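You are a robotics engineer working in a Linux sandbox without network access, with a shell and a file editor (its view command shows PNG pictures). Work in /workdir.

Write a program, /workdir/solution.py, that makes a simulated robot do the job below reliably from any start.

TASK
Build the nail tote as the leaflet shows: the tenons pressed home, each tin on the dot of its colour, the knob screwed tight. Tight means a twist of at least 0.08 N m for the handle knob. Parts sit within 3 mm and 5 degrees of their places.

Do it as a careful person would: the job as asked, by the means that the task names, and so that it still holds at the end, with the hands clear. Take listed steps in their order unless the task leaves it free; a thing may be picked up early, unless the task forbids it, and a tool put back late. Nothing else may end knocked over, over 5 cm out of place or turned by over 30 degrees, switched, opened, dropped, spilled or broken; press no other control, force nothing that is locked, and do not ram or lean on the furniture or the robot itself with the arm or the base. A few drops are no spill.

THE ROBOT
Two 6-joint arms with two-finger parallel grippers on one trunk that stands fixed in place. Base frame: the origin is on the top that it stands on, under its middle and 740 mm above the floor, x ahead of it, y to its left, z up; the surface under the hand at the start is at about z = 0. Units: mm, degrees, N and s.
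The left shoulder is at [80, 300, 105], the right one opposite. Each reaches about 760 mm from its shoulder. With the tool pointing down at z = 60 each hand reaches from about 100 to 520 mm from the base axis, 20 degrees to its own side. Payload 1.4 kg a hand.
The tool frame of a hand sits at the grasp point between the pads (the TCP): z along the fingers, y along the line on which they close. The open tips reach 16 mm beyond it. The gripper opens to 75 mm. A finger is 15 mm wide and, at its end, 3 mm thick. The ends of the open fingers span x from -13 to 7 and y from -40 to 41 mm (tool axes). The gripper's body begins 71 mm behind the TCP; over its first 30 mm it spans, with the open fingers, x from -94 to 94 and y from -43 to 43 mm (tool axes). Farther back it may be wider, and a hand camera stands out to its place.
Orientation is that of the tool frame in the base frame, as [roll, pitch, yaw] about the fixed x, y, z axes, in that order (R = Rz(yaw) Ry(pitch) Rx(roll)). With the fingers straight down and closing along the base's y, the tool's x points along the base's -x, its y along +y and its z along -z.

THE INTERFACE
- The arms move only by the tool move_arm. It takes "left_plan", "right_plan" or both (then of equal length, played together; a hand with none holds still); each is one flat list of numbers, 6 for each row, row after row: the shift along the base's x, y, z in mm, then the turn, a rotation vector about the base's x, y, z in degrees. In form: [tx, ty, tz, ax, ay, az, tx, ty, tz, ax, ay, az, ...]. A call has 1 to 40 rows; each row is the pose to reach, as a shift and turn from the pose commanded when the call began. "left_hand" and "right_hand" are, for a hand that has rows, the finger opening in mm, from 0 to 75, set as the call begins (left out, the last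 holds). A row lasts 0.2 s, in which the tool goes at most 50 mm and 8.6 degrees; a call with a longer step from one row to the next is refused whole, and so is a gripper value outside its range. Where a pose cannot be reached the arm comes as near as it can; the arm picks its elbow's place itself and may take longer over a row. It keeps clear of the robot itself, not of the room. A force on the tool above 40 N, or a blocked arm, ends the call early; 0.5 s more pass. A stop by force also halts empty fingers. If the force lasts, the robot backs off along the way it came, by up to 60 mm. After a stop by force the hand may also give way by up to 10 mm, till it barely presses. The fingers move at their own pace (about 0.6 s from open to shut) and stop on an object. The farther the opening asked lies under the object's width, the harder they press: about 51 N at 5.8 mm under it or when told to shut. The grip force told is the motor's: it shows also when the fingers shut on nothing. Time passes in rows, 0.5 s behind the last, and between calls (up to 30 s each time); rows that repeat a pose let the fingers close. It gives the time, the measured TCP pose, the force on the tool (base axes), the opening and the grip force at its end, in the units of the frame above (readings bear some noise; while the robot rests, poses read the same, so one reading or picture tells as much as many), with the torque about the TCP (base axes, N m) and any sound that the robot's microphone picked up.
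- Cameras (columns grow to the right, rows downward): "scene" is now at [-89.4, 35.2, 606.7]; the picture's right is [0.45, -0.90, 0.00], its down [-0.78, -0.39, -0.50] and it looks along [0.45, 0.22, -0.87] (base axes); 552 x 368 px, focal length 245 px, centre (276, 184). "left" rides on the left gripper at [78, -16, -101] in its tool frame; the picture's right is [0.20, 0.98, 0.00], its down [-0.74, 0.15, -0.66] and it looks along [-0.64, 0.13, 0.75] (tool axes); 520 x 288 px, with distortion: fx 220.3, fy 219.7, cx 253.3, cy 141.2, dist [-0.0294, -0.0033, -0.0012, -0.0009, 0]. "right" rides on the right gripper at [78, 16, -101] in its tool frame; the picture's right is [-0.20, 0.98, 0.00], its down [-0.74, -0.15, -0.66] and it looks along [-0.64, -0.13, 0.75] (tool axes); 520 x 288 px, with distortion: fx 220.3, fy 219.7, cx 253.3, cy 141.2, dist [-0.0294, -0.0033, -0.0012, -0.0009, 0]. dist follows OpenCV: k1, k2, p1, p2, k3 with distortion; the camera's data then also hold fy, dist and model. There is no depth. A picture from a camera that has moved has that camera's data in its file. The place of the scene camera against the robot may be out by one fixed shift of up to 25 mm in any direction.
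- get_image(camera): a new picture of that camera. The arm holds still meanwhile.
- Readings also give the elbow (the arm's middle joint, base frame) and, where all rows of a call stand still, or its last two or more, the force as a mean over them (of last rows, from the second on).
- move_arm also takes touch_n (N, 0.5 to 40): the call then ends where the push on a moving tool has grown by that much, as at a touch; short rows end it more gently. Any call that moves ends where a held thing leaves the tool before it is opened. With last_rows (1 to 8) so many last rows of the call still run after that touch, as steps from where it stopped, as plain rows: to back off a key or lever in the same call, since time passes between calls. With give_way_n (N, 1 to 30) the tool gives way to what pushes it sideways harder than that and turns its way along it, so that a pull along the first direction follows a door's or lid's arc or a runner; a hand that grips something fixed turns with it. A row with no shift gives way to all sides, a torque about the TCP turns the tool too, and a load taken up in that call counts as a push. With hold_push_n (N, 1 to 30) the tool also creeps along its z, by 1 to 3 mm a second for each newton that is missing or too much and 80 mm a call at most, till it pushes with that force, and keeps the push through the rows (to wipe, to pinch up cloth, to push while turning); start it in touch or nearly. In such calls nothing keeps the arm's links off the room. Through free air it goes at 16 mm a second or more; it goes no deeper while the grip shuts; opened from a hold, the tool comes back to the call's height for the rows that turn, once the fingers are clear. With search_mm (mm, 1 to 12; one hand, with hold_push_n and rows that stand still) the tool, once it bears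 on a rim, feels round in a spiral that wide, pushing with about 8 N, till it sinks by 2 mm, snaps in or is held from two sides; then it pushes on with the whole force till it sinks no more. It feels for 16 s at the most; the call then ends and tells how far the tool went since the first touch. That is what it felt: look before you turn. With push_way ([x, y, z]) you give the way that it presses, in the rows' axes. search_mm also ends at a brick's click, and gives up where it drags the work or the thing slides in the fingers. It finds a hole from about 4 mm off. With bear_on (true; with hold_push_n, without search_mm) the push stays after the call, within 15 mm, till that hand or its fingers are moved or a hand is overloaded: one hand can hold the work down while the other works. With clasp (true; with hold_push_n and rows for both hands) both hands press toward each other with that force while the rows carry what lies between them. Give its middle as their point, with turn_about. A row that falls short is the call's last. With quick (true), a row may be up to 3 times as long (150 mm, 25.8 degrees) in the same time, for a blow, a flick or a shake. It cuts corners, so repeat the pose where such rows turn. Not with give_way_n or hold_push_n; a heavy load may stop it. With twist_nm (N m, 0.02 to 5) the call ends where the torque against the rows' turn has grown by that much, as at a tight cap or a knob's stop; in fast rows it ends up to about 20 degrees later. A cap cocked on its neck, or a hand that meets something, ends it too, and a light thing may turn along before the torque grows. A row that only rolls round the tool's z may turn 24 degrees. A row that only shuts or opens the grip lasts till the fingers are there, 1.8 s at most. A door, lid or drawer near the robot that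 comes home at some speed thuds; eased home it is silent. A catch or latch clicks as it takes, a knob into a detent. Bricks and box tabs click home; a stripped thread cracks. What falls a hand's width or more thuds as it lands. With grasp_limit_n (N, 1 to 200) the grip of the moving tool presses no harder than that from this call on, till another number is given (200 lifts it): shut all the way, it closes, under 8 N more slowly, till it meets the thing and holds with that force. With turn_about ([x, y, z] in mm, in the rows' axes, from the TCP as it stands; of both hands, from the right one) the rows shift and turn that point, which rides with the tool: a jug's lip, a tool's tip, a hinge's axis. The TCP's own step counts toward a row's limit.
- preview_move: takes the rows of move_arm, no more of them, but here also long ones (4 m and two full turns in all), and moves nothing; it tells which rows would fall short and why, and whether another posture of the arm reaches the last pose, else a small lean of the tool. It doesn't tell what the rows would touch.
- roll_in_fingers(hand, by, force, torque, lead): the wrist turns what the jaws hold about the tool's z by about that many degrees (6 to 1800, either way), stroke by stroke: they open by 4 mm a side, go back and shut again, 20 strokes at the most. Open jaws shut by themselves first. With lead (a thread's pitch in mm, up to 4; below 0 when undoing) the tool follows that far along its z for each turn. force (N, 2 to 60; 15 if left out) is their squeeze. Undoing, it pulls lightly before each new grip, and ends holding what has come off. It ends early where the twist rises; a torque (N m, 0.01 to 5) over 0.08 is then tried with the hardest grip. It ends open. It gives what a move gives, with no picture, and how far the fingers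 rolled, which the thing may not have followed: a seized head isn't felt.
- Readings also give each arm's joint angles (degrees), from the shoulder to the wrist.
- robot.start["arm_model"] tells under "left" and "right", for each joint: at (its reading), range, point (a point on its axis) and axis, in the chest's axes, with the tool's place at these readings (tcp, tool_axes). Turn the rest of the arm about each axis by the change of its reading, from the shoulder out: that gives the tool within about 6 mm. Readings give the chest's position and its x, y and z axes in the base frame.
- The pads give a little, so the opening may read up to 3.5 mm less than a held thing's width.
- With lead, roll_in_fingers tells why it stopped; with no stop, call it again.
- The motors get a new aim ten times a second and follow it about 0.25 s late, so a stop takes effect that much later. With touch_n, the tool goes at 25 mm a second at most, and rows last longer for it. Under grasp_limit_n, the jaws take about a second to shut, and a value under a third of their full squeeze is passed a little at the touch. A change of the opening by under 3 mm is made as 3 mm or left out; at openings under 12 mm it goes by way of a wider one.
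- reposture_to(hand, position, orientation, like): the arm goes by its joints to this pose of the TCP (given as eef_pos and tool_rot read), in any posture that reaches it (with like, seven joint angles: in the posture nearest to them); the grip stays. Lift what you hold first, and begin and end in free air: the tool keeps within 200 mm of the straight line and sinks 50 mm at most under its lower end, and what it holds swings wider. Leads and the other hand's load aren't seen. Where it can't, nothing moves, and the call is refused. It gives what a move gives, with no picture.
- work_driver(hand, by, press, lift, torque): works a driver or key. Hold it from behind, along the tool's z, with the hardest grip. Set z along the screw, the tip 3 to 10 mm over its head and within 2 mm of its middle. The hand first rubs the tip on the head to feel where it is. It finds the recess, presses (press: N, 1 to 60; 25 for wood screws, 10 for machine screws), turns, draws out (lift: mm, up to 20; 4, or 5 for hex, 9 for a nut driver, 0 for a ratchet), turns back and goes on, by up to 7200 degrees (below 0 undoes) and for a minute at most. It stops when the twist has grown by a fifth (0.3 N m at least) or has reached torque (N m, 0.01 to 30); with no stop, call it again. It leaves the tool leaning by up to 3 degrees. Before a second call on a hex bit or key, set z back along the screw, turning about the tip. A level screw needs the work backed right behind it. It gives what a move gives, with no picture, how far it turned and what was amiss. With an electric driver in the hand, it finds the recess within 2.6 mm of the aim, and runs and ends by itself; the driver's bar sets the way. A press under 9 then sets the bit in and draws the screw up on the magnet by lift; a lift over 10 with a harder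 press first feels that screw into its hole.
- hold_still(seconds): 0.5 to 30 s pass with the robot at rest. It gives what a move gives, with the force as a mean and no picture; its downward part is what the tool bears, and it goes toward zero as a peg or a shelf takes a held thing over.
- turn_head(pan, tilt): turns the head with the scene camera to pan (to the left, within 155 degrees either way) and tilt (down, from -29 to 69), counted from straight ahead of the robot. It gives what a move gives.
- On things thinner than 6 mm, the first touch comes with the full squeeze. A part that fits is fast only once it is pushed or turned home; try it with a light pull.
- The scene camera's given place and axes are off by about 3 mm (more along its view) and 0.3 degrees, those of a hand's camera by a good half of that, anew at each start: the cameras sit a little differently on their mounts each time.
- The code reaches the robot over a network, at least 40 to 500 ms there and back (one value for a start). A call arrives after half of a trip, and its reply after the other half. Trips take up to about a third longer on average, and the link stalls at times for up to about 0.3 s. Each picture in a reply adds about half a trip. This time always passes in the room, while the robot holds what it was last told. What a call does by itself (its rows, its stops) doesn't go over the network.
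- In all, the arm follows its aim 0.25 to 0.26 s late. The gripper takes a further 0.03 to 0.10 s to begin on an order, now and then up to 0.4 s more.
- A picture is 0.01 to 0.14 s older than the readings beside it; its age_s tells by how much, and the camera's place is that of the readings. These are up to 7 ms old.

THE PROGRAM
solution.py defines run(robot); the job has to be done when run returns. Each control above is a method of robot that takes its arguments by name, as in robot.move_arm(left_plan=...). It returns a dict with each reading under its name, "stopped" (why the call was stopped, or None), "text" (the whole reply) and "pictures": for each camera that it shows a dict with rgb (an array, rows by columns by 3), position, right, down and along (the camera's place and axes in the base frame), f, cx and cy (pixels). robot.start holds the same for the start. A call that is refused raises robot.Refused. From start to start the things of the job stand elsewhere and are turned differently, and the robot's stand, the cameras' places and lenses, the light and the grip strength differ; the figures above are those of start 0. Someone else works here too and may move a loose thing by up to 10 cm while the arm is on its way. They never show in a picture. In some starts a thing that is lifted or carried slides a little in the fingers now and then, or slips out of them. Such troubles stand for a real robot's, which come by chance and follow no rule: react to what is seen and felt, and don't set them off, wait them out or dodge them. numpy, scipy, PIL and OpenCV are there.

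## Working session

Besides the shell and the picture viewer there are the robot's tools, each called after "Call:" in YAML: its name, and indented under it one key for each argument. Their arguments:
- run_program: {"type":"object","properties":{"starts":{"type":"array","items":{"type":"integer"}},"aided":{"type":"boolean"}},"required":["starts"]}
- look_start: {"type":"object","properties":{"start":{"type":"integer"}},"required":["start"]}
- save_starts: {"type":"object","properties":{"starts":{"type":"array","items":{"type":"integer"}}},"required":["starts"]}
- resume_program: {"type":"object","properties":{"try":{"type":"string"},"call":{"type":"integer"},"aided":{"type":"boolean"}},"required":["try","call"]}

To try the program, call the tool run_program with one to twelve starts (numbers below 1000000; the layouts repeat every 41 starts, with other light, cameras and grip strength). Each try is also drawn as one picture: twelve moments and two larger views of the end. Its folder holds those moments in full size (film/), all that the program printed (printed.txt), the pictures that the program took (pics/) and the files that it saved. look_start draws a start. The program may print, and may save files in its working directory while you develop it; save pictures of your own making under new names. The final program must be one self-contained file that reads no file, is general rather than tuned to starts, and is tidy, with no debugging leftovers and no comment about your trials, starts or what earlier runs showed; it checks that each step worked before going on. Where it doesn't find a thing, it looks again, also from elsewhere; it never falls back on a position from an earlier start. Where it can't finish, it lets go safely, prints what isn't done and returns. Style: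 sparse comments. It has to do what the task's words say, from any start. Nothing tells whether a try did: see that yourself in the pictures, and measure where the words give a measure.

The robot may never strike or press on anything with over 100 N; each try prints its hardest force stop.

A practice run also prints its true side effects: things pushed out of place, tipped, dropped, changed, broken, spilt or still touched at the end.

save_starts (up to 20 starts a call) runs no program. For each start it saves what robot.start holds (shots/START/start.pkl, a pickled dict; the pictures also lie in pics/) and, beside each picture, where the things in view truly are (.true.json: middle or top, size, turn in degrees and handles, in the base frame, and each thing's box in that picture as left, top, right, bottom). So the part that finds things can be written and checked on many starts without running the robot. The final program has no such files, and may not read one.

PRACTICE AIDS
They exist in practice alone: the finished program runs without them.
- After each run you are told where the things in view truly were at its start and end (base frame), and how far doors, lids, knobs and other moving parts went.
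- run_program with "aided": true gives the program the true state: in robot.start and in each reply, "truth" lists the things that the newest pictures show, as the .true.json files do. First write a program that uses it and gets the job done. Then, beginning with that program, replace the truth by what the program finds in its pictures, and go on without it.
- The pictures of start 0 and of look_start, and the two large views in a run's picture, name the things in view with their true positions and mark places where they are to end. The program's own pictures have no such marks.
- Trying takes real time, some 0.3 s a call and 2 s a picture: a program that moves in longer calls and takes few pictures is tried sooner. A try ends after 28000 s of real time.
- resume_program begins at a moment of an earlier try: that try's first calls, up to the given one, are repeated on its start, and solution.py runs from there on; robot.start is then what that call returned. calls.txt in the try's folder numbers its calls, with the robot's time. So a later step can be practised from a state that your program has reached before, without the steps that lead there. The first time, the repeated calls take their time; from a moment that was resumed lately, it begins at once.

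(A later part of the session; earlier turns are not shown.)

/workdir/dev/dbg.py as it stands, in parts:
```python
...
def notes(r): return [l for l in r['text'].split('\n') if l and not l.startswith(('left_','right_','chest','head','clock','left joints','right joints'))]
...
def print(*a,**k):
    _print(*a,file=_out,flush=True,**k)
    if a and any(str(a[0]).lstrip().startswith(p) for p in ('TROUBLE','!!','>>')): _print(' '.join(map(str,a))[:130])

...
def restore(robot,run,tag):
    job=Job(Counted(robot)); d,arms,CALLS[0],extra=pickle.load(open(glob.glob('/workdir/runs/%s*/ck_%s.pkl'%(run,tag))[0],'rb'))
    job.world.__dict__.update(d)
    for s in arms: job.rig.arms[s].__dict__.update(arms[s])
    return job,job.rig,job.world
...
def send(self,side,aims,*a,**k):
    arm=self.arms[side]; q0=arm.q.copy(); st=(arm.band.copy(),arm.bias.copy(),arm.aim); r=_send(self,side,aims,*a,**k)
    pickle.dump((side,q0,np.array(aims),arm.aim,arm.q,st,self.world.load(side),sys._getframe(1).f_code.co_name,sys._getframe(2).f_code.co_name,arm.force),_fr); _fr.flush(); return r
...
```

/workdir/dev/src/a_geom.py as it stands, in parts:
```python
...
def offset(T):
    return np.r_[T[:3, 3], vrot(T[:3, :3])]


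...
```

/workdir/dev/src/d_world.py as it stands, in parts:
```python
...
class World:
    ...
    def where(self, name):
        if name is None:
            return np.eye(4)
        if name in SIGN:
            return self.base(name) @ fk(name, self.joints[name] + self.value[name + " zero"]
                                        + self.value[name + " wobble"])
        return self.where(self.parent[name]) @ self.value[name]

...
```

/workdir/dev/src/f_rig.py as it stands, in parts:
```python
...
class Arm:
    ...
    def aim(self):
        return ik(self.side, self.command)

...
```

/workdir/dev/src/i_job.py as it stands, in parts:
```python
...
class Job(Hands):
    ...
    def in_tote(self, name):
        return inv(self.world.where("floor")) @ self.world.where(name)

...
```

```bash
cd /workdir/dev; cat dbg.py ex12.py ex14.py; cat ex13.py; cat rep.sh build.sh
```

```text
# ---- development helpers
import pickle, time
np.set_printoptions(precision=1,suppress=True,linewidth=200)
NPIC=[0]; NERR=[0]; SNAP=[True]; VERB=[False]
def notes(r): return [l for l in r['text'].split('\n') if l and not l.startswith(('left_','right_','chest','head','clock','left joints','right joints'))]
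def snap(w,v,names,tag=''):
    k=2; im=cv2.resize(v.rgb,None,fx=k,fy=k,interpolation=cv2.INTER_CUBIC)
    for o in w.outlines(v,names).values():
        for u in v.pixel(o.points): cv2.circle(im,(int((u[0]+.5)*k),int((u[1]+.5)*k)),0,(0,255,255),-1)
    cv2.imwrite('o%03d_%s.jpg'%(NPIC[0],v.camera[0]),(im if v.camera=='scene' else im[::-1,::-1])[...,::-1],[1,90])
_observe=World.observe
def observe(self,view,names,*a,**k):
    NPIC[0]+=1
    pickle.dump((self.__dict__,{n:v for n,v in view.__dict__.items() if n not in ('image','slopes','rgb','free')},cv2.imencode('.png',np.dstack([view.rgb,view.free]))[1],list(names),a),open('s%03d.pkl'%NPIC[0],'wb'))
    r=_observe(self,view,names,*a,**k); print('  see',NPIC[0],view.camera[0],' '.join('%s %.2f'%(n.replace(' ',''),v) for n,v in r.items()))
    if SNAP[0]: snap(self,view,names)
    return r
World.observe=observe
_take=Rig.take
def take(self,reply):
    if reply.get('stopped') or ('heard' in reply['text'] and 'heard: snap' not in reply['text']) or 'reach' in reply['text'] or 'short' in reply['text']: 
        NERR[0]+=1; print('  !! t=%.0f'%reply['clock'],reply.get('stopped') or '',[n.replace('out of reach, approached as far as the arm can','')[:160] for n in notes(reply)])
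        if NERR[0]>25: raise SystemError
    return _take(self,reply)
Rig.take=take
def from_truth(w,truth,sig=1.5):
    for t in truth:
        n=t['name']; c=np.array(t['centre']); s=[sig,sig,.1,.1,.1,sig]
        if n=='tote floor': w.put('floor',pose(Rz(t['yaw']),c+[0,0,7]),s,kind='floor')
        elif n=='long divider':
            w.put('racks',shift(c[0],c[1],0),[sig,sig,.1,.05,.05,.3])
            for m,T in RACKED.items(): w.put(m,T,[1,.7,.3,1.5,.1,.4],'racks',m.split()[0])
        elif n.endswith('tin'): w.put(n.split()[0],pose(p=c-[0,0,29]),s,kind='tin')
        elif n=='handle knob': w.put('knob',pose(p=c-[0,0,11]),s,kind='knob')
def calib(job):
    w=job.world; c=w.where('floor')[:3,3]
    for s,views in (('left',((-40,10,230),(0,30,200))),('right',((75,35,260),(45,20,220)))):
        for yaw,tilt,d in views:
            job.watch(s,[c],yaw,tilt,d); job.look(s,*w.kind)
        job.park(s)
def begin(robot):
    job=Job(robot); rig,w=job.rig,job.world; from_truth(w,robot.start['truth'])
    for s in SIGN:
        w.observe_fingers(rig.view(s,robot.start['pictures'][s],False)); rig.anchor(s)
    return job,rig,w
import sys,atexit
_out=open('log.txt','w'); _print=print
def print(*a,**k):
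    _print(*a,file=_out,flush=True,**k)
    if a and any(str(a[0]).lstrip().startswith(p) for p in ('TROUBLE','!!','>>')): _print(' '.join(map(str,a))[:130])

import traceback
def guarded(f):
    def run(robot):
        try: f(robot)
        except Exception as e:
            print(traceback.format_exc()); _print('CRASH',repr(e)[:100],[ (t.name,t.lineno) for t in traceback.extract_tb(e.__traceback__)][-4:])
    return run
import glob
CALLS=[0]
class Counted:
    def __init__(s,r): s.r=r; s.start=r.start; s.Refused=r.Refused
    def __getattr__(s,k):
        f=getattr(s.r,k)
        def g(*a,**kw): CALLS[0]+=1; return f(*a,**kw)
        return g
def ck(job,tag):
    print('== CK',tag,'call',CALLS[0],'pic',NPIC[0],'t',job.rig.reply['clock'])
    extra={k:v for k,v in job.__dict__.items() if k not in ('rig','world','view') and not callable(v)}
    pickle.dump((job.world.__dict__,{s:a.__dict__ for s,a in job.rig.arms.items()},CALLS[0],extra),open('ck_%s.pkl'%tag.replace(' ',''),'wb'))
def restore(robot,run,tag):
    job=Job(Counted(robot)); d,arms,CALLS[0],extra=pickle.load(open(glob.glob('/workdir/runs/%s*/ck_%s.pkl'%(run,tag))[0],'rb'))
    job.world.__dict__.update(d)
    for s in arms: job.rig.arms[s].__dict__.update(arms[s])
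    return job,job.rig,job.world
_send=Rig.send; _fr=open('fric.pkl','wb')
def send(self,side,aims,*a,**k):
    arm=self.arms[side]; q0=arm.q.copy(); st=(arm.band.copy(),arm.bias.copy(),arm.aim); r=_send(self,side,aims,*a,**k)
    pickle.dump((side,q0,np.array(aims),arm.aim,arm.q,st,self.world.load(side),sys._getframe(1).f_code.co_name,sys._getframe(2).f_code.co_name,arm.force),_fr); _fr.flush(); return r
Rig.send=send
_grip=Rig.grip
def grip(self,side,opening,**k):
    r=_grip(self,side,opening,**k); print('  grip',side,opening,r,self.reply[side+'_grip_force']); 
    if VERB[0]: self.view(side)
    return r
Rig.grip=grip
def ready(robot):
    job=Job(Counted(robot)); rig,w=job.rig,job.world
    for s in SIGN:
        w.observe_fingers(rig.view(s,robot.start['pictures'][s],False)); rig.anchor(s)
    job.spot(rig.view('scene',robot.start['pictures']['scene']),['floor','racks',*DOTS,'knob'])
    job.find('floor','racks',*DOTS,'knob')
    calib(job); return job,rig,w
def attempt(job,f,n):
    rig,w=job.rig,job.world
    for k in range(4):
        before=(w.value[n],w.parent[n])
        try: return f()
        except Trouble as e:
            print('  TROUBLE',n,str(e)[:60],'pic',NPIC[0],{s:(w.where(s)[:3,3],rig.arms[s].opening) for s in SIGN if w.load(s)})
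            for s in SIGN:
                m=w.load(s)
                if m:
                    if rig.arms[s].opening>3 and 'left the tool' not in str(e): raise
                    w.put(m,before[0],[2,2,.3,1,1,1],before[1]); rig.view(s); rig.line(s,raised(w.where(s),20),opening=40)
            if 'not where' in str(e): job.find(str(e).split()[1])
            elif n in DOTS or n=='floor': job.find(n)
            else:
                job.park('left'); job.park('right'); job.look('scene')
                if k or 'left the' in str(e): raise
    raise Trouble("gave up")
@guarded
def run(robot):
    job,rig,w=ready(robot)
    print('floor',offset(w.where('floor')),'->',offset(job.work_place()),job.in_the_way(job.work_place()))
    attempt(job,job.set_floor,'floor')
    for n in SEATS:
        ck(job,n)
        attempt(job,lambda:job.fit_panel(n),n)
        if n[0] in 'ce': job.press_home(n)
    for n in DOTS:
        ck(job,n); attempt(job,lambda:job.set_tin(n),n)
    job.park('left'); job.park('right'); ck(job,'rod')
@guarded
def run(robot):
    global Job
    Job=Handle
    job,rig,w=restore(robot,'036_start9','engaged'); arm=rig.arms['right']
    job.knob_face=w.value['knob'][:3,3]
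    w.put('knob',pose(Ry(90),[108,0,130]),[.3,.3,2,0,0,0],'floor')
    ax=w.where('floor')[:3,0]
    for k in range(26):
        path=[rig.reading_for('right',job.knob_at(0,a)) for a in 105-120*rig.easing(15)]
        rig.send('right',[arm.aim]*2+arm.lead(path),44)
        w.unsettle('floor',.5); job.look_both('right')
        rig.settle('right',job.knob_at(0,-15),1.2,job.knob_face,(1,.5,1,.4,.05,.4),2)
        path=[rig.reading_for('right',job.knob_at(0,a)) for a in -15+120*rig.easing(16)]
        try: rig.send('right',[arm.aim]*3+arm.lead(path),0,twist_nm=0.2); s=''
        except Trouble as e: s=str(e)
        print(k,'q %.1f lag %.2f'%(arm.q[5],arm.aim[5]-arm.q[5]),'tq',np.array(rig.reply['right_ft_torque'])@ax*100//1,np.array(rig.reply['left_ft_torque'])@ax*100//1,arm.force,rig.miss('right',job.knob_at(0,105),job.knob_face)[:3],'knob',job.in_tote('knob')[0,3].round(1),'rod',offset(job.in_tote('rod'))[3].round(1),s,notes(rig.reply))
        if s:
            ck(job,'seat'); break
@guarded
def run(robot):
    job,rig,w=restore(robot,'019_start9','rod')
    T=w.where('rod')
    for x,yaw,tilt,d in ((100,0,20,115),(-100,0,20,115),(0,0,-10,150)):
        job.watch('left',[apply(T,[x,0,0])],yaw,tilt,d); job.look('left')
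    job.park('left')
    for tilt in (45,10): job.watch('right',[apply(w.where('knob'),[0,0,10])],40,tilt,120); job.look('right','knob')
#!/bin/bash
# rep.sh [n lines]: printed.txt of the newest run number
cd /workdir/runs; L=$(ls | sed 's/_.*//' | sort -n | tail -1); for d in ${L}_*; do echo "#### $d"; grep -v "^  see" $d/log.txt | tail -n ${1:-60} | cut -c1-${2:-150}; done
#!/bin/bash
cd /workdir/dev; if [ -n "$1" ]; then cat src/*.py dbg.py $1 > ../solution.py; else cat src/*.py > ../solution.py; fi; python3 -m py_compile ../solution.py && rm -rf ../__pycache__
```

```bash
cd /workdir/dev; ls; ls /workdir/runs/034_start9 | grep -v -E '^(o|s)[0-9]' ; ls /workdir/runs | tail -20
```

```text
b1.py
base0.py
bench.py
build.sh
cad1.py
cad2.py
cad3.py
cad4.py
cad5.py
dbg.py
ex1.py
ex10.py
ex11.py
ex12.py
ex13.py
ex14.py
ex15.py
ex16.py
ex17.py
ex2.py
ex3.py
ex4.py
ex5.py
ex6.py
ex7.py
ex8.py
ex9.py
fake.py
finger.pkl
k1.py
k10.py
k11.py
k2.pkl
k2.py
k3.py
k4.py
k5.py
k6.py
k7.py
k8.py
k9.py
kin.py
lib.py
log.pkl
m1.py
m2.py
m3.py
mont.py
plot.py
rep.sh
src
stair.pkl
sub.py
t1.py
vis0.py
z1.py
z2.py
calls.txt
ck_stud.pkl
film
film.png
fric.pkl
log.txt
pics
printed.txt
solution.py
019_start25
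019_start9
020_start9
021_start9
022_start9
023_start9
024_start9
025_start9
026_start9
027_start9
028_start9
029_start9
030_start9
031_start9
032_start9
033_start9
034_start9
035_start9
036_start9
037_start9
```

```bash
cd /workdir/runs; for r in 034 036; do echo "## $r"; grep -v '^  see' ${r}_start9/log.txt | cut -c1-170 | head -30; done; cat /workdir/dev/sub.py /workdir/dev/lib.py
```

```text
## 034
10.878798484001473
  shows knob 18 0.88
  pick knob right [ -1.4  -1.5 -18.5] [-0.1 -0.9  0.6] [-0.1 -0.9  0.6]
  grip right 0 26.4 55.6
[ 20.  -15.3 163.2 -59.9  18.6 -11.8]
  plan 10.815675946104081 [-64.5   0.    5.6   0.  170.    0. ] [ 0.  0.  0. 12.  0.  0.] [0. 0. 0. 0. 0. 0.]
  pick rod left [  2.   -1.9 -20.5] [-0.3 -0.1  0.1] [-0.3 -0.1  0.1]
  grip left 0 14.7 55.6
[ 0.8 -2.   0.4  0.3 -5.9  0.3]
[-0.  -0.1  0.  -0.3 -3.4  0.4]
== CK stud call 653 pic 14 t 919.3
## 036
[ -2.3  -0.1  18.   -0.  179.7   0.1]
hover [116.6   0.3  -0.8] 103.85813310952048 -7.9683956722205345 -8.822945531669689 [ 0.5 -0.3  1.4] [0.03, 0.01, 0.04] ['taken']
touch [111.8   0.3   0.1] 103.84099263522457 -12.703388647584827 -13.329963287843478 [-1.3 -1.6 -0.6] [0.01, 0.07, 0.03] []
turn [109.8   1.2   0.3] 104.40367838129987 26.433366901958212 28.732224016006302 [-2.9  1.   1.2] [-0.02, 0.01, -0.02] []
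turn [109.9   0.8  -0.5] 104.5255165393231 67.42978165352886 68.99339579065557 [-3.   1.8  0.9] [-0.11, -0.01, -0.16] []
turn [110.7  -0.1  -0. ] 105.42281135346855 107.36144081964757 108.98062335286076 [-0.8  5.3  1.3] [0.01, 0.02, -0.07] []
== CK engaged call 657 pic 0 t 927.6
roll [116.    2.7   2. ] 105.72749853721992 103.71994599984045 103.71994599984045 [-0.9  0.   1.8] [0.0, -0.03, 0.03] ['fingers rolled: 170.0', 'strokes: 3']
992.8 75.0
roll [116.3  -1.8   2.6] 105.05023192603771 94.78237482741858 94.78237482741858 [ 0.5 -0.2  1.1] [-0.03, 0.04, 0.01] ['fingers rolled: 469.0', 'strokes: 6']
1071.8 74.8
roll [118.1   3.6   1.9] 105.87568044721672 93.8690595968522 93.8690595968522 [-1.  -0.6  1.1] [0.01, 0.0, 0.05] ['fingers rolled: 361.0', 'strokes: 7']
1144.8 62.7
def sub(f,a,b):
    import glob
    p=glob.glob('/workdir/dev/src/'+f+'*')[0]; s=open(p).read(); assert s.count(a)==1,(f,a,s.count(a)); open(p,'w').write(s.replace(a,b))
def cut(f,a,b,new):
    "replace from the start of a up to (not including) b"
    import glob
    p=glob.glob('/workdir/dev/src/'+f+'*')[0]; s=open(p).read(); assert s.count(a)==1,(f,a,s.count(a)); i=s.index(a); j=s.index(b,i+len(a)) if b else len(s); open(p,'w').write(s[:i]+new+s[j:])
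import glob,os,pickle,json,time
_d=os.path.dirname(os.path.abspath(__file__))
exec(compile(''.join(open(f).read() for f in sorted(glob.glob(_d+'/src/*.py'))),'all.py','exec'))
np.set_printoptions(precision=2,suppress=True,linewidth=200)
def loadpic(f):
    d=json.load(open(f.replace('.png','.json'))); d['rgb']=cv2.imread(f)[...,::-1].copy(); return View(f.split('_')[-1][:-4],d)
def overlay(w,v,names,k=2,mask=True):
    im=cv2.resize(v.rgb,None,fx=k,fy=k,interpolation=cv2.INTER_CUBIC)
    if mask:
        for c in cv2.findContours(cv2.resize(v.free,None,fx=k,fy=k,interpolation=0),cv2.RETR_LIST,cv2.CHAIN_APPROX_NONE)[0]: cv2.polylines(im,[c],True,(255,0,255))
    for o in w.outlines(v,names).values():
        for u in v.pixel(o.points): cv2.circle(im,(int((u[0]+.5)*k),int((u[1]+.5)*k)),1 if k>2 else 0,(0,255,255),-1)
    return im if v.camera=='scene' else im[::-1,::-1]
def save(ims,cols=2,out='/tmp/a.png'):
    w=max(i.shape[1] for i in ims); h=max(i.shape[0] for i in ims); M=np.zeros((h*((len(ims)+cols-1)//cols),w*cols,3),np.uint8)
    for k,i in enumerate(ims): M[h*(k//cols):h*(k//cols)+i.shape[0],w*(k%cols):w*(k%cols)+i.shape[1]]=i
    cv2.imwrite(out,M[...,::-1])
def readpose(d,side):
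    r,p,y=d[side+'_tool_rot']; return pose(Rz(y)@Ry(p)@Rx(r),d[side+'_eef_pos'])
def from_truth(w,truth,sig=.5):
    cnt={}
    for t in truth:
        n=t['name']; c=np.array(t['centre']); s=[sig,sig,.1,.1,.1,sig]
        def num(k): cnt[k]=cnt.get(k,0)+1; return '%s %d'%(k,cnt[k])
        if n=='tote floor': w.put('floor',pose(Rz(t['yaw']),c+[0,0,7]),s,kind='floor')
        elif n=='long divider': w.put('long',pose(Rz(t['yaw']),c-[0,0,20]),s,kind='long')
        elif n=='tote side': w.put(num('side'),pose(Rz(t['yaw']),c-[0,0,20]),s,kind='side')
        elif n=='cross divider': w.put(num('cross'),pose(Rz(t['yaw']+90),c-[0,0,14]),s,kind='cross')
        elif n=='tote end': w.put(num('end'),pose(Rz(t['yaw']+90),c-[0,0,71]),s,kind='end')
        elif n=='handle rod': w.put('rod',pose(Rz(-90),c),[1,1,1,.1,.5,.5],kind='rod')
        elif n.endswith('tin'): w.put(n.split()[0],pose(p=c-[0,0,29]),s,kind='tin')
        elif n=='handle knob': w.put('knob',pose(p=c-[0,0,11]),s,kind='knob')

def replay(run,k):
    d,vd,png,names,a=pickle.load(open(glob.glob(f'/workdir/runs/{run}*/s%03d.pkl'%k)[0],'rb'))
    w=World(); w.__dict__.update(d); im=cv2.imdecode(png,-1); T=vd['read']
    v=View(vd['camera'],dict(rgb=im[...,:3],right=T[:3,0],down=T[:3,1],along=T[:3,2],position=T[:3,3],f=vd['focal'][0],fy=vd['focal'][1],cx=vd['centre'][0]+.5,cy=vd['centre'][1]+.5,dist=vd['lens']))
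    v.free=np.ascontiguousarray(im[...,3]); return w,v,names,a
```

```bash
cd /workdir/dev; tail -n 22 /workdir/runs/034_start9/solution.py | cut -c1-220; echo; tail -n 24 /workdir/runs/036_start9/solution.py | cut -c1-220; cat bench.py; cat k4.py | head -30
```

```text
    arm=self.arms[side]; q0=arm.q.copy(); st=(arm.band.copy(),arm.bias.copy(),arm.aim); r=_send(self,side,aims,*a,**k)
    pickle.dump((side,q0,np.array(aims),arm.aim,arm.q,st,self.world.load(side),sys._getframe(1).f_code.co_name,sys._getframe(2).f_code.co_name,arm.force),_fr); _fr.flush(); return r
Rig.send=send
_grip=Rig.grip
def grip(self,side,opening,**k):
    r=_grip(self,side,opening,**k); print('  grip',side,opening,r,self.reply[side+'_grip_force']); 
    if VERB[0]: self.view(side)
    return r
Rig.grip=grip
@guarded
def run(robot):
    global Job
    Job=Handle
    job,rig,w=restore(robot,'033_start9','knob')
    plan=job.plan('knob',round_grasps('knob',(0,)),TURNS,w.where('knob'),TURNS,(60,60),('right',)); print(plan.score)
    job.pick('knob',plan,60); job.look('right')
    job.go('right',job.knob_at(35,-15)); print(rig.arms['right'].q); job.look('right')
    job.hold_rod(); job.look_both('left')
    for gap in (22,13):
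        rig.line('right',job.knob_at(gap,-15),6); job.look_both('right')
        rig.settle('right',job.knob_at(gap,-15),.7,w.value['knob'][:3,3],(1,.25,1,.4,.05,.4),4); print(rig.miss('right',job.knob_at(gap,-15)))
    job.look_both('right'); ck(job,'stud')

Rig.send=send
_grip=Rig.grip
def grip(self,side,opening,**k):
    r=_grip(self,side,opening,**k); print('  grip',side,opening,r,self.reply[side+'_grip_force']); 
    if VERB[0]: self.view(side)
    return r
Rig.grip=grip
@guarded
def run(robot):
    global Job
    Job=Handle
    job,rig,w=restore(robot,'034_start9','stud')
    print(offset(w.value['knob']))
    face=w.value['knob'][:3,3]; axis=w.where('floor')[:3,0]
    st=lambda t: print(t,job.in_tote('knob')[:3,3]-[0,0,130],job.rod_tip()[0],rig.arms['right'].q[5],rig.arms['right'].aim[5],rig.arms['right'].force,rig.reply['right_ft_torque'],notes(rig.reply))
    st('hover')
    rig.guide('right',[job.knob_at(g,-15) for g in (12,11,10,9,9)],[-f*axis for f in (0,0,1,2,2)],face); st('touch')
    for a in (-15,25,65):
        rig.guide('right',[job.knob_at(9,a+k) for k in range(5,41,5)],[-2*axis]*8,face); st('turn')
    ck(job,'engaged')
    for k in range(3):
        r=robot.roll_in_fingers(hand='right',by=1080,force=15,torque=0.12,lead=1); rig.arms['right'].command=None; rig.take(r); st('roll'); print(r['clock'],r['right_gripper_width'])
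        job.look_both('right')
        if 'twist' in r['text'] or 'tight' in r['text']: break
from lib import *
import lib,copy,sys
cv2.setNumThreads(1)
if len(sys.argv)>1: exec(open(sys.argv[1]).read(),lib.__dict__)
rng=np.random.default_rng(0); bad=0; tot=0; errs=[]; covers=[]; t0=time.time(); fails=[]
for run,ks in (('019_start9',range(19,134,4)),('019_start25',range(19,97,4)),('018_start4',range(19,57,3)),('019_start20',range(19,25)),('020',range(1,4))):
    for k in ks:
        w,v,names,a=replay(run,k); P0=w.P.copy(); r=w.observe(v,names,*a)
        if not r: fails.append((run[-2:],k)); continue
        covers.append(np.mean(list(r.values()))); ref=w.outlines(v,list(r)); back={n:inv(inv(w.eye(v))@w.where(n)) for n in r}
        val=dict(w.value); ev,U=np.linalg.eigh(P0); L=U*np.sqrt(np.maximum(ev,0))
        for _ in range(3):
            w.value=dict(val); w.P=P0.copy(); d=2*L@np.random.default_rng(k*7+_).normal(size=len(ev))
            for n,i in w.index.items(): w.correct(n,d[i])
            w.observe(v,names,*a); se=sw=0
            for n,o in ref.items():
                if o.weight.sum()>15:
                    uv=v.pixel(o.points); nr=unit(v.pixel(o.ahead)-uv)[:,::-1]*[-1,1]
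                    e=((v.pixel(apply(inv(w.eye(v))@w.where(n)@back[n],o.points))-uv)*nr).sum(1); se+=abs(e)@o.weight; sw+=o.weight.sum()
            errs.append(se/max(sw,1))
            if errs[-1]>1.5: fails.append('%s:%d(%.0f)'%(run[-2:],k,errs[-1]))
errs=np.array(errs); print(sys.argv[1:],len(errs),'>0.7: %.3f >1.5: %.3f >3: %.3f med %.2f cover %.2f'%((errs>.7).mean(),(errs>1.5).mean(),(errs>3).mean(),np.median(errs),np.mean(covers)),fails,'%.0fs'%(time.time()-t0))
from lib import *
st=pickle.load(open('../shots/3/start.pkl','rb')); print(st.keys())
import glob
rows=[]
for n in range(30):
    th={}
    for f in glob.glob(f'../shots/{n}/pics/*.true.json'):
        for t in json.load(open(f))['things']: th[(t['name'],tuple(t['centre']))]=t
    d={}
    for (nm,c),t in th.items(): d.setdefault(nm,[]).append(t)
    L=d['long divider'][0]['centre']; F=d['tote floor'][0]
    print(n,'K',(int(L[0]-125),int(L[1])),'F',[int(v) for v in F['centre'][:2]],int(F['yaw']),' '.join('%s(%d,%d)'%(k[:2],*v[0]['centre'][:2]) for k,v in d.items() if 'tin' in k or 'knob' in k),len(th))
```

View /workdir/start0/pics/000_scene.png

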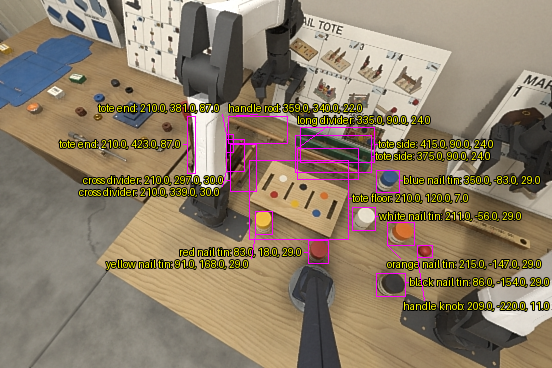

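```bash
cd /workdir/runs; ls | grep -E '^01[6-9]'; for d in 016* 017* 018* 019*; do echo "## $d"; cat $d/log.txt $d/printed.txt 2>/dev/null | grep -E "left the tool|TROUBLE|== CK" | cut -c1-140 | uniq | head -24; done; echo; cat 037_start9/printed.txt | tail -30 | cut -c1-200
```

```text
016_start0
016_start4
017_start15
017_start20
017_start4
017_start9
018_start20
018_start4
018_start9
019_start0
019_start20
019_start25
019_start9
## 016_start0
## 016_start4
  !! t=44 stopped in row 7 (right hand): the held thing left the tool; the commanded pose is now the measured one ['stopped in row 7 (right 
<run_path>.Trouble: stopped in row 7 (right hand): the held thing left the tool; the commanded pose is now the measured one
## 017_start15
  TROUBLE floor stopped in row 1 (left hand): the force on the tool passed i pic 36 {}
  TROUBLE floor stopped in row 1 (left hand): the force on the tool passed i pic 39 {}
  TROUBLE floor stopped in row 1 (left hand): the force on the tool passed i pic 42 {}
  TROUBLE floor stopped in row 1 (left hand): the force on the tool passed i pic 46 {}
  TROUBLE end 1 the left arm cannot stand there pic 68 {}
  TROUBLE end 1 the left arm cannot stand there pic 69 {}
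  TROUBLE floor stopped in row 1 (left hand): the force on the tool passed i pic 36 {}
  TROUBLE floor stopped in row 1 (left hand): the force on the tool passed i pic 39 {}
  TROUBLE floor stopped in row 1 (left hand): the force on the tool passed i pic 42 {}
  TROUBLE floor stopped in row 1 (left hand): the force on the tool passed i pic 46 {}
  TROUBLE end 1 the left arm cannot stand there pic 68 {}
  TROUBLE end 1 the left arm cannot stand there pic 69 {}
## 017_start20
  TROUBLE floor the red is not where it was pic 23 {}
  TROUBLE floor the red is not where it was pic 25 {}
  TROUBLE floor the red is not where it was pic 27 {}
  TROUBLE floor the red is not where it was pic 29 {}
  TROUBLE side 1 the right arm fell short pic 78 {'left': (array([316.1, 123.9, 109.9]), 7.4)}
  TROUBLE floor the red is not where it was pic 23 {}
  TROUBLE floor the red is not where it was pic 25 {}
  TROUBLE floor the red is not where it was pic 27 {}
  TROUBLE floor the red is not where it was pic 29 {}
  TROUBLE side 1 the right arm fell short pic 78 {'left': (array([316.1, 123.9, 109.9]), 7.4)}
## 017_start4
  TROUBLE cross 1 the cross 1 is not where it was pic 27 {}
  TROUBLE cross 1 the cross 1 is not where it was pic 30 {}
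  TROUBLE cross 1 the cross 1 is not where it was pic 27 {}
  TROUBLE cross 1 the cross 1 is not where it was pic 30 {}
## 017_start9
  TROUBLE floor the floor is not in the fingers pic 33 {}
  TROUBLE floor stopped in row 1 (left hand): the force on the tool passed i pic 36 {}
  TROUBLE floor stopped in row 1 (left hand): the force on the tool passed i pic 40 {}
  TROUBLE floor stopped in row 1 (left hand): the force on the tool passed i pic 44 {}
  TROUBLE end 2 the right arm cannot stand there pic 72 {}
  TROUBLE end 2 the right arm cannot stand there pic 73 {}
  TROUBLE floor the floor is not in the fingers pic 33 {}
  TROUBLE floor stopped in row 1 (left hand): the force on the tool passed i pic 36 {}
  TROUBLE floor stopped in row 1 (left hand): the force on the tool passed i pic 40 {}
  TROUBLE floor stopped in row 1 (left hand): the force on the tool passed i pic 44 {}
  TROUBLE end 2 the right arm cannot stand there pic 72 {}
  TROUBLE end 2 the right arm cannot stand there pic 73 {}
## 018_start20
  TROUBLE floor the blue is not where it was pic 27 {}
  TROUBLE floor the blue is not where it was pic 29 {}
  TROUBLE floor the blue is not where it was pic 31 {}
  TROUBLE floor the blue is not where it was pic 33 {}
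  TROUBLE floor the blue is not where it was pic 27 {}
  TROUBLE floor the blue is not where it was pic 29 {}
  TROUBLE floor the blue is not where it was pic 31 {}
  TROUBLE floor the blue is not where it was pic 33 {}
## 018_start4
  !! t=289 stopped in row 9 (left hand): the held thing left the tool; the commanded pose is now the measured one ['stopped in row 9 (left h
  TROUBLE end 2 stopped in row 9 (left hand): the held thing left the tool;  pic 57 {'left': (array([240.6, 188.6, 191. ]), 0.0)}
  TROUBLE end 2 the end 2 is not in the fingers pic 60 {}
  !! t=289 stopped in row 9 (left hand): the held thing left the tool; the commanded pose is now the measured one ['stopped in row
  TROUBLE end 2 stopped in row 9 (left hand): the held thing left the tool;  pic 57 {'left': (array([240.6, 188.6, 191. ]), 0.0)}
  TROUBLE end 2 the end 2 is not in the fingers pic 60 {}
## 018_start9
  TROUBLE floor the yellow is not where it was pic 27 {}
  TROUBLE floor the yellow is not where it was pic 29 {}
  TROUBLE floor the yellow is not where it was pic 31 {}
  TROUBLE floor the yellow is not where it was pic 33 {}
  TROUBLE floor the yellow is not where it was pic 27 {}
  TROUBLE floor the yellow is not where it was pic 29 {}
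  TROUBLE floor the yellow is not where it was pic 31 {}
  TROUBLE floor the yellow is not where it was pic 33 {}
## 019_start0
== CK cross 1 call 54 pic 30 t 103.6
== CK cross 2 call 90 pic 39 t 158.9
== CK end 1 call 131 pic 48 t 223.7
== CK end 2 call 173 pic 57 t 287.4
== CK long call 211 pic 66 t 340.7
== CK side 1 call 241 pic 74 t 393.8
== CK side 2 call 270 pic 82 t 432.5
== CK white call 300 pic 90 t 486.1
  TROUBLE white there is no way to move the white pic 90 {}
  TROUBLE white there is no way to move the white pic 91 {}
  TROUBLE white there is no way to move the white pic 92 {}
  TROUBLE white there is no way to move the white pic 93 {}
  TROUBLE white there is no way to move the white pic 90 {}
  TROUBLE white there is no way to move the white pic 91 {}
  TROUBLE white there is no way to move the white pic 92 {}
  TROUBLE white there is no way to move the white pic 93 {}
## 019_start20
  !! t=61 stopped in row 7 (right hand): the held thing left the tool; the commanded pose is now the measured one ['stopped in row 7 (right 
  TROUBLE floor stopped in row 7 (right hand): the held thing left the tool; pic 24 {'right': (array([187.8, -48.2, 122. ]), 0.0)}
  TROUBLE floor the red is not where it was pic 26 {}
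  !! t=61 stopped in row 7 (right hand): the held thing left the tool; the commanded pose is now the measured one ['stopped in row
  TROUBLE floor stopped in row 7 (right hand): the held thing left the tool; pic 24 {'right': (array([187.8, -48.2, 122. ]), 0.0)}
  TROUBLE floor the red is not where it was pic 26 {}
## 019_start25
  !! t=127 stopped in row 6 (left hand): the held thing left the tool; the commanded pose is now the measured one ['stopped in row 6 (left h
  TROUBLE floor stopped in row 6 (left hand): the held thing left the tool;  pic 32 {'left': (array([274.3, 113.2, 104.2]), 0.0)}
== CK cross 1 call 90 pic 37 t 164.4
== CK cross 2 call 127 pic 46 t 225.9
== CK end 1 call 171 pic 55 t 295.8
== CK end 2 call 212 pic 64 t 361.6
== CK long call 253 pic 73 t 421.4
== CK side 1 call 280 pic 81 t 468.5
== CK side 2 call 310 pic 89 t 511.3
  TROUBLE side 2 the fingers do not get round the side 2 pic 97 {}
  TROUBLE side 2 the fingers do not get round the side 2 pic 106 {}
  !! t=127 stopped in row 6 (left hand): the held thing left the tool; the commanded pose is now the measured one ['stopped in row
  TROUBLE floor stopped in row 6 (left hand): the held thing left the tool;  pic 32 {'left': (array([274.3, 113.2, 104.2]), 0.0)}
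  TROUBLE side 2 the fingers do not get round the side 2 pic 97 {}
  TROUBLE side 2 the fingers do not get round the side 2 pic 106 {}
## 019_start9
== CK cross 1 call 72 pic 34 t 131.7
== CK cross 2 call 114 pic 43 t 189.4
== CK end 1 call 151 pic 52 t 247.2
== CK end 2 call 193 pic 61 t 304.8
== CK long call 235 pic 70 t 357.3
== CK side 1 call 267 pic 78 t 405.4
== CK side 2 call 302 pic 88 t 444.4
== CK white call 336 pic 96 t 494.7
== CK black call 368 pic 102 t 542.5
== CK orange call 394 pic 107 t 575.9
== CK red call 428 pic 114 t 617.9
== CK yellow call 469 pic 122 t 678.5
== CK blue call 494 pic 127 t 720.6
== CK rod call 527 pic 134 t 768.5

  !! t=1169 stopped in row 7 (right hand): the torque grew by the amount asked; the commanded pose is now the measured one ['stopp
```

```bash
cd /workdir/runs; grep -v '^  see' 037_start9/log.txt | cut -c1-130
```

```text
0 q 106.8 lag 2.21 tq 15.0 -4.0 [ 0.3  2.  -0.1] [-1.1  1.7  0.2] knob 108.0 rod 12.0  []
1 q 106.8 lag 1.94 tq -2.0 -5.0 [0.2 2.7 3. ] [ 3.2  1.5 -0.5] knob 108.0 rod 12.0  []
2 q 107.6 lag 1.40 tq 6.0 -3.0 [0.7 3.  2.3] [-1.7  0.8  0.5] knob 108.0 rod 11.9  []
3 q 107.2 lag 1.54 tq -1.0 -8.0 [-0.4  3.1  2.8] [-0.1 -0.3  0.4] knob 108.0 rod 11.9  []
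4 q 107.0 lag 2.05 tq 7.0 -6.0 [ 0.5  4.  -0.1] [-2.3  0.6  0.6] knob 108.0 rod 11.8  []
5 q 106.9 lag 1.87 tq 1.0 -4.0 [0.4 4.2 3.2] [-1.9 -0.1  0.9] knob 108.0 rod 11.8  []
6 q 107.0 lag 1.75 tq 4.0 -4.0 [0.8 2.7 2. ] [-1.   1.   0.5] knob 108.0 rod 11.8  []
7 q 107.3 lag 1.74 tq 1.0 -6.0 [-0.3  4.1  2. ] [-1.2 -0.2  0.3] knob 108.0 rod 11.8  []
8 q 107.6 lag 1.49 tq 1.0 -5.0 [0.4 3.6 2.5] [ 0.8 -0.4 -0.4] knob 108.0 rod 11.8  []
9 q 107.6 lag 1.16 tq -2.0 -5.0 [0.2 4.2 3.3] [ 0.1 -0.6  0.6] knob 108.0 rod 11.7  []
10 q 107.9 lag 1.18 tq 6.0 2.0 [0.4 2.5 2.3] [-1.   0.2  0.5] knob 108.0 rod 11.7  []
11 q 107.6 lag 1.26 tq 5.0 -6.0 [1.1 3.5 1. ] [-2.5 -0.1  0.8] knob 108.0 rod 11.7  []
12 q 107.2 lag 1.94 tq 1.0 -3.0 [0.9 4.3 1.6] [-0.7 -0.2  0.1] knob 108.0 rod 11.7  []
13 q 107.4 lag 1.41 tq -1.0 -6.0 [-0.4  3.6  3.4] [ 0.8  0.7 -0.3] knob 108.0 rod 11.7  []
14 q 107.0 lag 1.89 tq 0.0 -3.0 [0.7 4.  2.3] [1.1 0.1 0. ] knob 108.0 rod 11.7  []
15 q 107.9 lag 1.26 tq 2.0 -8.0 [0.8 4.4 1.4] [-0.9 -0.4  1. ] knob 108.0 rod 11.6  []
16 q 108.2 lag 0.98 tq 1.0 -5.0 [0.8 3.5 2.4] [0.5 0.4 0. ] knob 108.0 rod 11.6  []
17 q 105.8 lag 3.42 tq 33.0 -31.0 [0.2 4.1 0.3] [-1.7 -0.5  0.5] knob 108.0 rod 11.5  []
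  !! t=1169 stopped in row 7 (right hand): the torque grew by the amount asked; the commanded pose is now the measured one ['stopp
18 q -4.1 lag 0.00 tq -21.0 18.0 [0.5 1.3 0.5] [-1.5  1.2  0.7] knob 108.0 rod 11.5 stopped in row 7 (right hand): the torque grew
== CK seat call 757 pic 38 t 1169.2
```

```bash
cd /workdir/dev; cat > ex18.py <<'EOF'
@guarded
def run(robot):
    global Job
    Job=Handle
    job,rig,w=restore(robot,'037_start9','seat'); arm=rig.arms['right']; job.knob_face=np.array([-2.3,-0.1,18.])
    ax=w.where('floor')[:3,0]
    for k in range(14):
        rig.send('right',[arm.aim+[0,0,0,0,0,1.5*j] for j in (1,2,2)])
        print(k,'q %.1f lag %.2f'%(arm.q[5],arm.aim[5]-arm.q[5]),'tq',np.array(rig.reply['right_ft_torque'])@ax*100//1,np.array(rig.reply['left_ft_torque'])@ax*100//1,offset(job.in_tote('rod'))[3].round(1),notes(rig.reply))
EOF
./build.sh ex18.py
```

```text
(no output)
```

Call:
resume_program:
  try: "037_start9"
  call: 757

```text
start 9: the program ran to its end; ended at 1186 s after 14 calls; force stops 0; side effects: nt rod is still touched; nt knob is still touched; picture: runs/038_start9/film.png
truly, at the start (base frame, mm): tote floor middle [255.0, 212.0, 7.0], turned 176.0 degrees; long divider middle [435.0, 140.0, 24.0], turned -90.0 degrees; tote side middle [475.0, 140.0, 24.0], turned -90.0 degrees; tote side middle [515.0, 140.0, 24.0], turned -90.0 degrees; red nail tin middle [322.0, 13.0, 29.0], turned -73.0 degrees; yellow nail tin middle [212.0, 55.0, 29.0], turned -165.0 degrees; blue nail tin middle [121.0, 58.0, 29.0], turned -111.0 degrees; white nail tin middle [490.0, -157.0, 29.0], turned 117.0 degrees; black nail tin middle [374.0, -199.0, 29.0], turned -70.0 degrees; orange nail tin middle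 [363.0, -95.0, 29.0], turned -61.0 degrees; handle rod middle [459.0, 390.0, 22.0], turned 0.0 degrees; cross divider middle [310.0, 347.0, 30.0], turned -90.0 degrees; cross divider middle [310.0, 389.0, 30.0], turned -90.0 degrees; tote end middle [310.0, 431.0, 87.0], turned -90.0 degrees; tote end middle [310.0, 473.0, 87.0], turned -90.0 degrees; handle knob middle [412.0, 13.0, 11.0], turned 34.0 degrees
truly, at the end (base frame, mm): tote floor middle [253.0, 85.0, 7.0], turned -91.0 degrees; long divider middle [252.0, 85.0, 34.0], turned -91.0 degrees; tote side middle [311.0, 84.0, 34.0], turned -91.0 degrees; tote side middle [195.0, 86.0, 34.0], turned -91.0 degrees; red nail tin middle [224.0, 147.0, 43.0], turned 16.0 degrees; yellow nail tin middle [223.0, 87.0, 43.0], turned -104.0 degrees; blue nail tin middle [223.0, 24.0, 43.0], turned -97.0 degrees; white nail tin middle [283.0, 146.0, 43.0], turned 145.0 degrees; black nail tin middle [281.0, 82.0, 43.0], turned -41.0 degrees; orange nail tin middle [281.0, 22.0, 43.0], turned -31.0 degrees; handle rod middle [252.0, 86.0, 144.0], turned 179.0 degrees; cross divider middle [253.0, 116.0, 28.0], turned -91.0 degrees; cross divider middle [252.0, 54.0, 28.0], turned -91.0 degrees; tote end middle [251.0, -11.0, 85.0], turned -91.0 degrees; tote end middle [254.0, 181.0, 85.0], turned -91.0 degrees; handle knob middle [251.0, -28.0, 145.0], turned 4.0 degrees
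  !! t=1169 stopped in row 7 (right hand): the torque grew by the amount asked; the commanded pose is now the measured one ['stopp
```

```bash
cd /workdir/dev; ./rep.sh 20
```

```text
#### 038_start9
  !! t=1169 stopped in row 7 (right hand): the torque grew by the amount asked; the commanded pose is now the measured one ['stopped in row 7 (right h
0 q -5.8 lag 4.78 tq -1.0 2.0 11.5 []
1 q -4.8 lag 6.77 tq 17.0 -10.0 11.5 []
2 q -1.6 lag 6.56 tq 16.0 -16.0 11.4 []
3 q 0.9 lag 7.07 tq 19.0 -16.0 11.4 []
4 q 3.6 lag 7.38 tq 16.0 -15.0 11.5 []
5 q 6.3 lag 7.61 tq 21.0 -14.0 11.5 []
6 q 8.8 lag 8.12 tq 34.0 -17.0 11.4 []
7 q 11.2 lag 8.72 tq 42.0 -22.0 11.3 []
8 q 14.0 lag 8.92 tq 36.0 -26.0 11.2 []
9 q 17.7 lag 8.20 tq 37.0 -24.0 11.1 []
10 q 20.3 lag 8.64 tq 36.0 -19.0 11.0 []
11 q 23.0 lag 8.91 tq 30.0 -8.0 11.0 []
12 q 26.6 lag 8.31 tq 32.0 -11.0 10.8 []
13 q 29.1 lag 8.79 tq 38.0 -13.0 10.7 []
```

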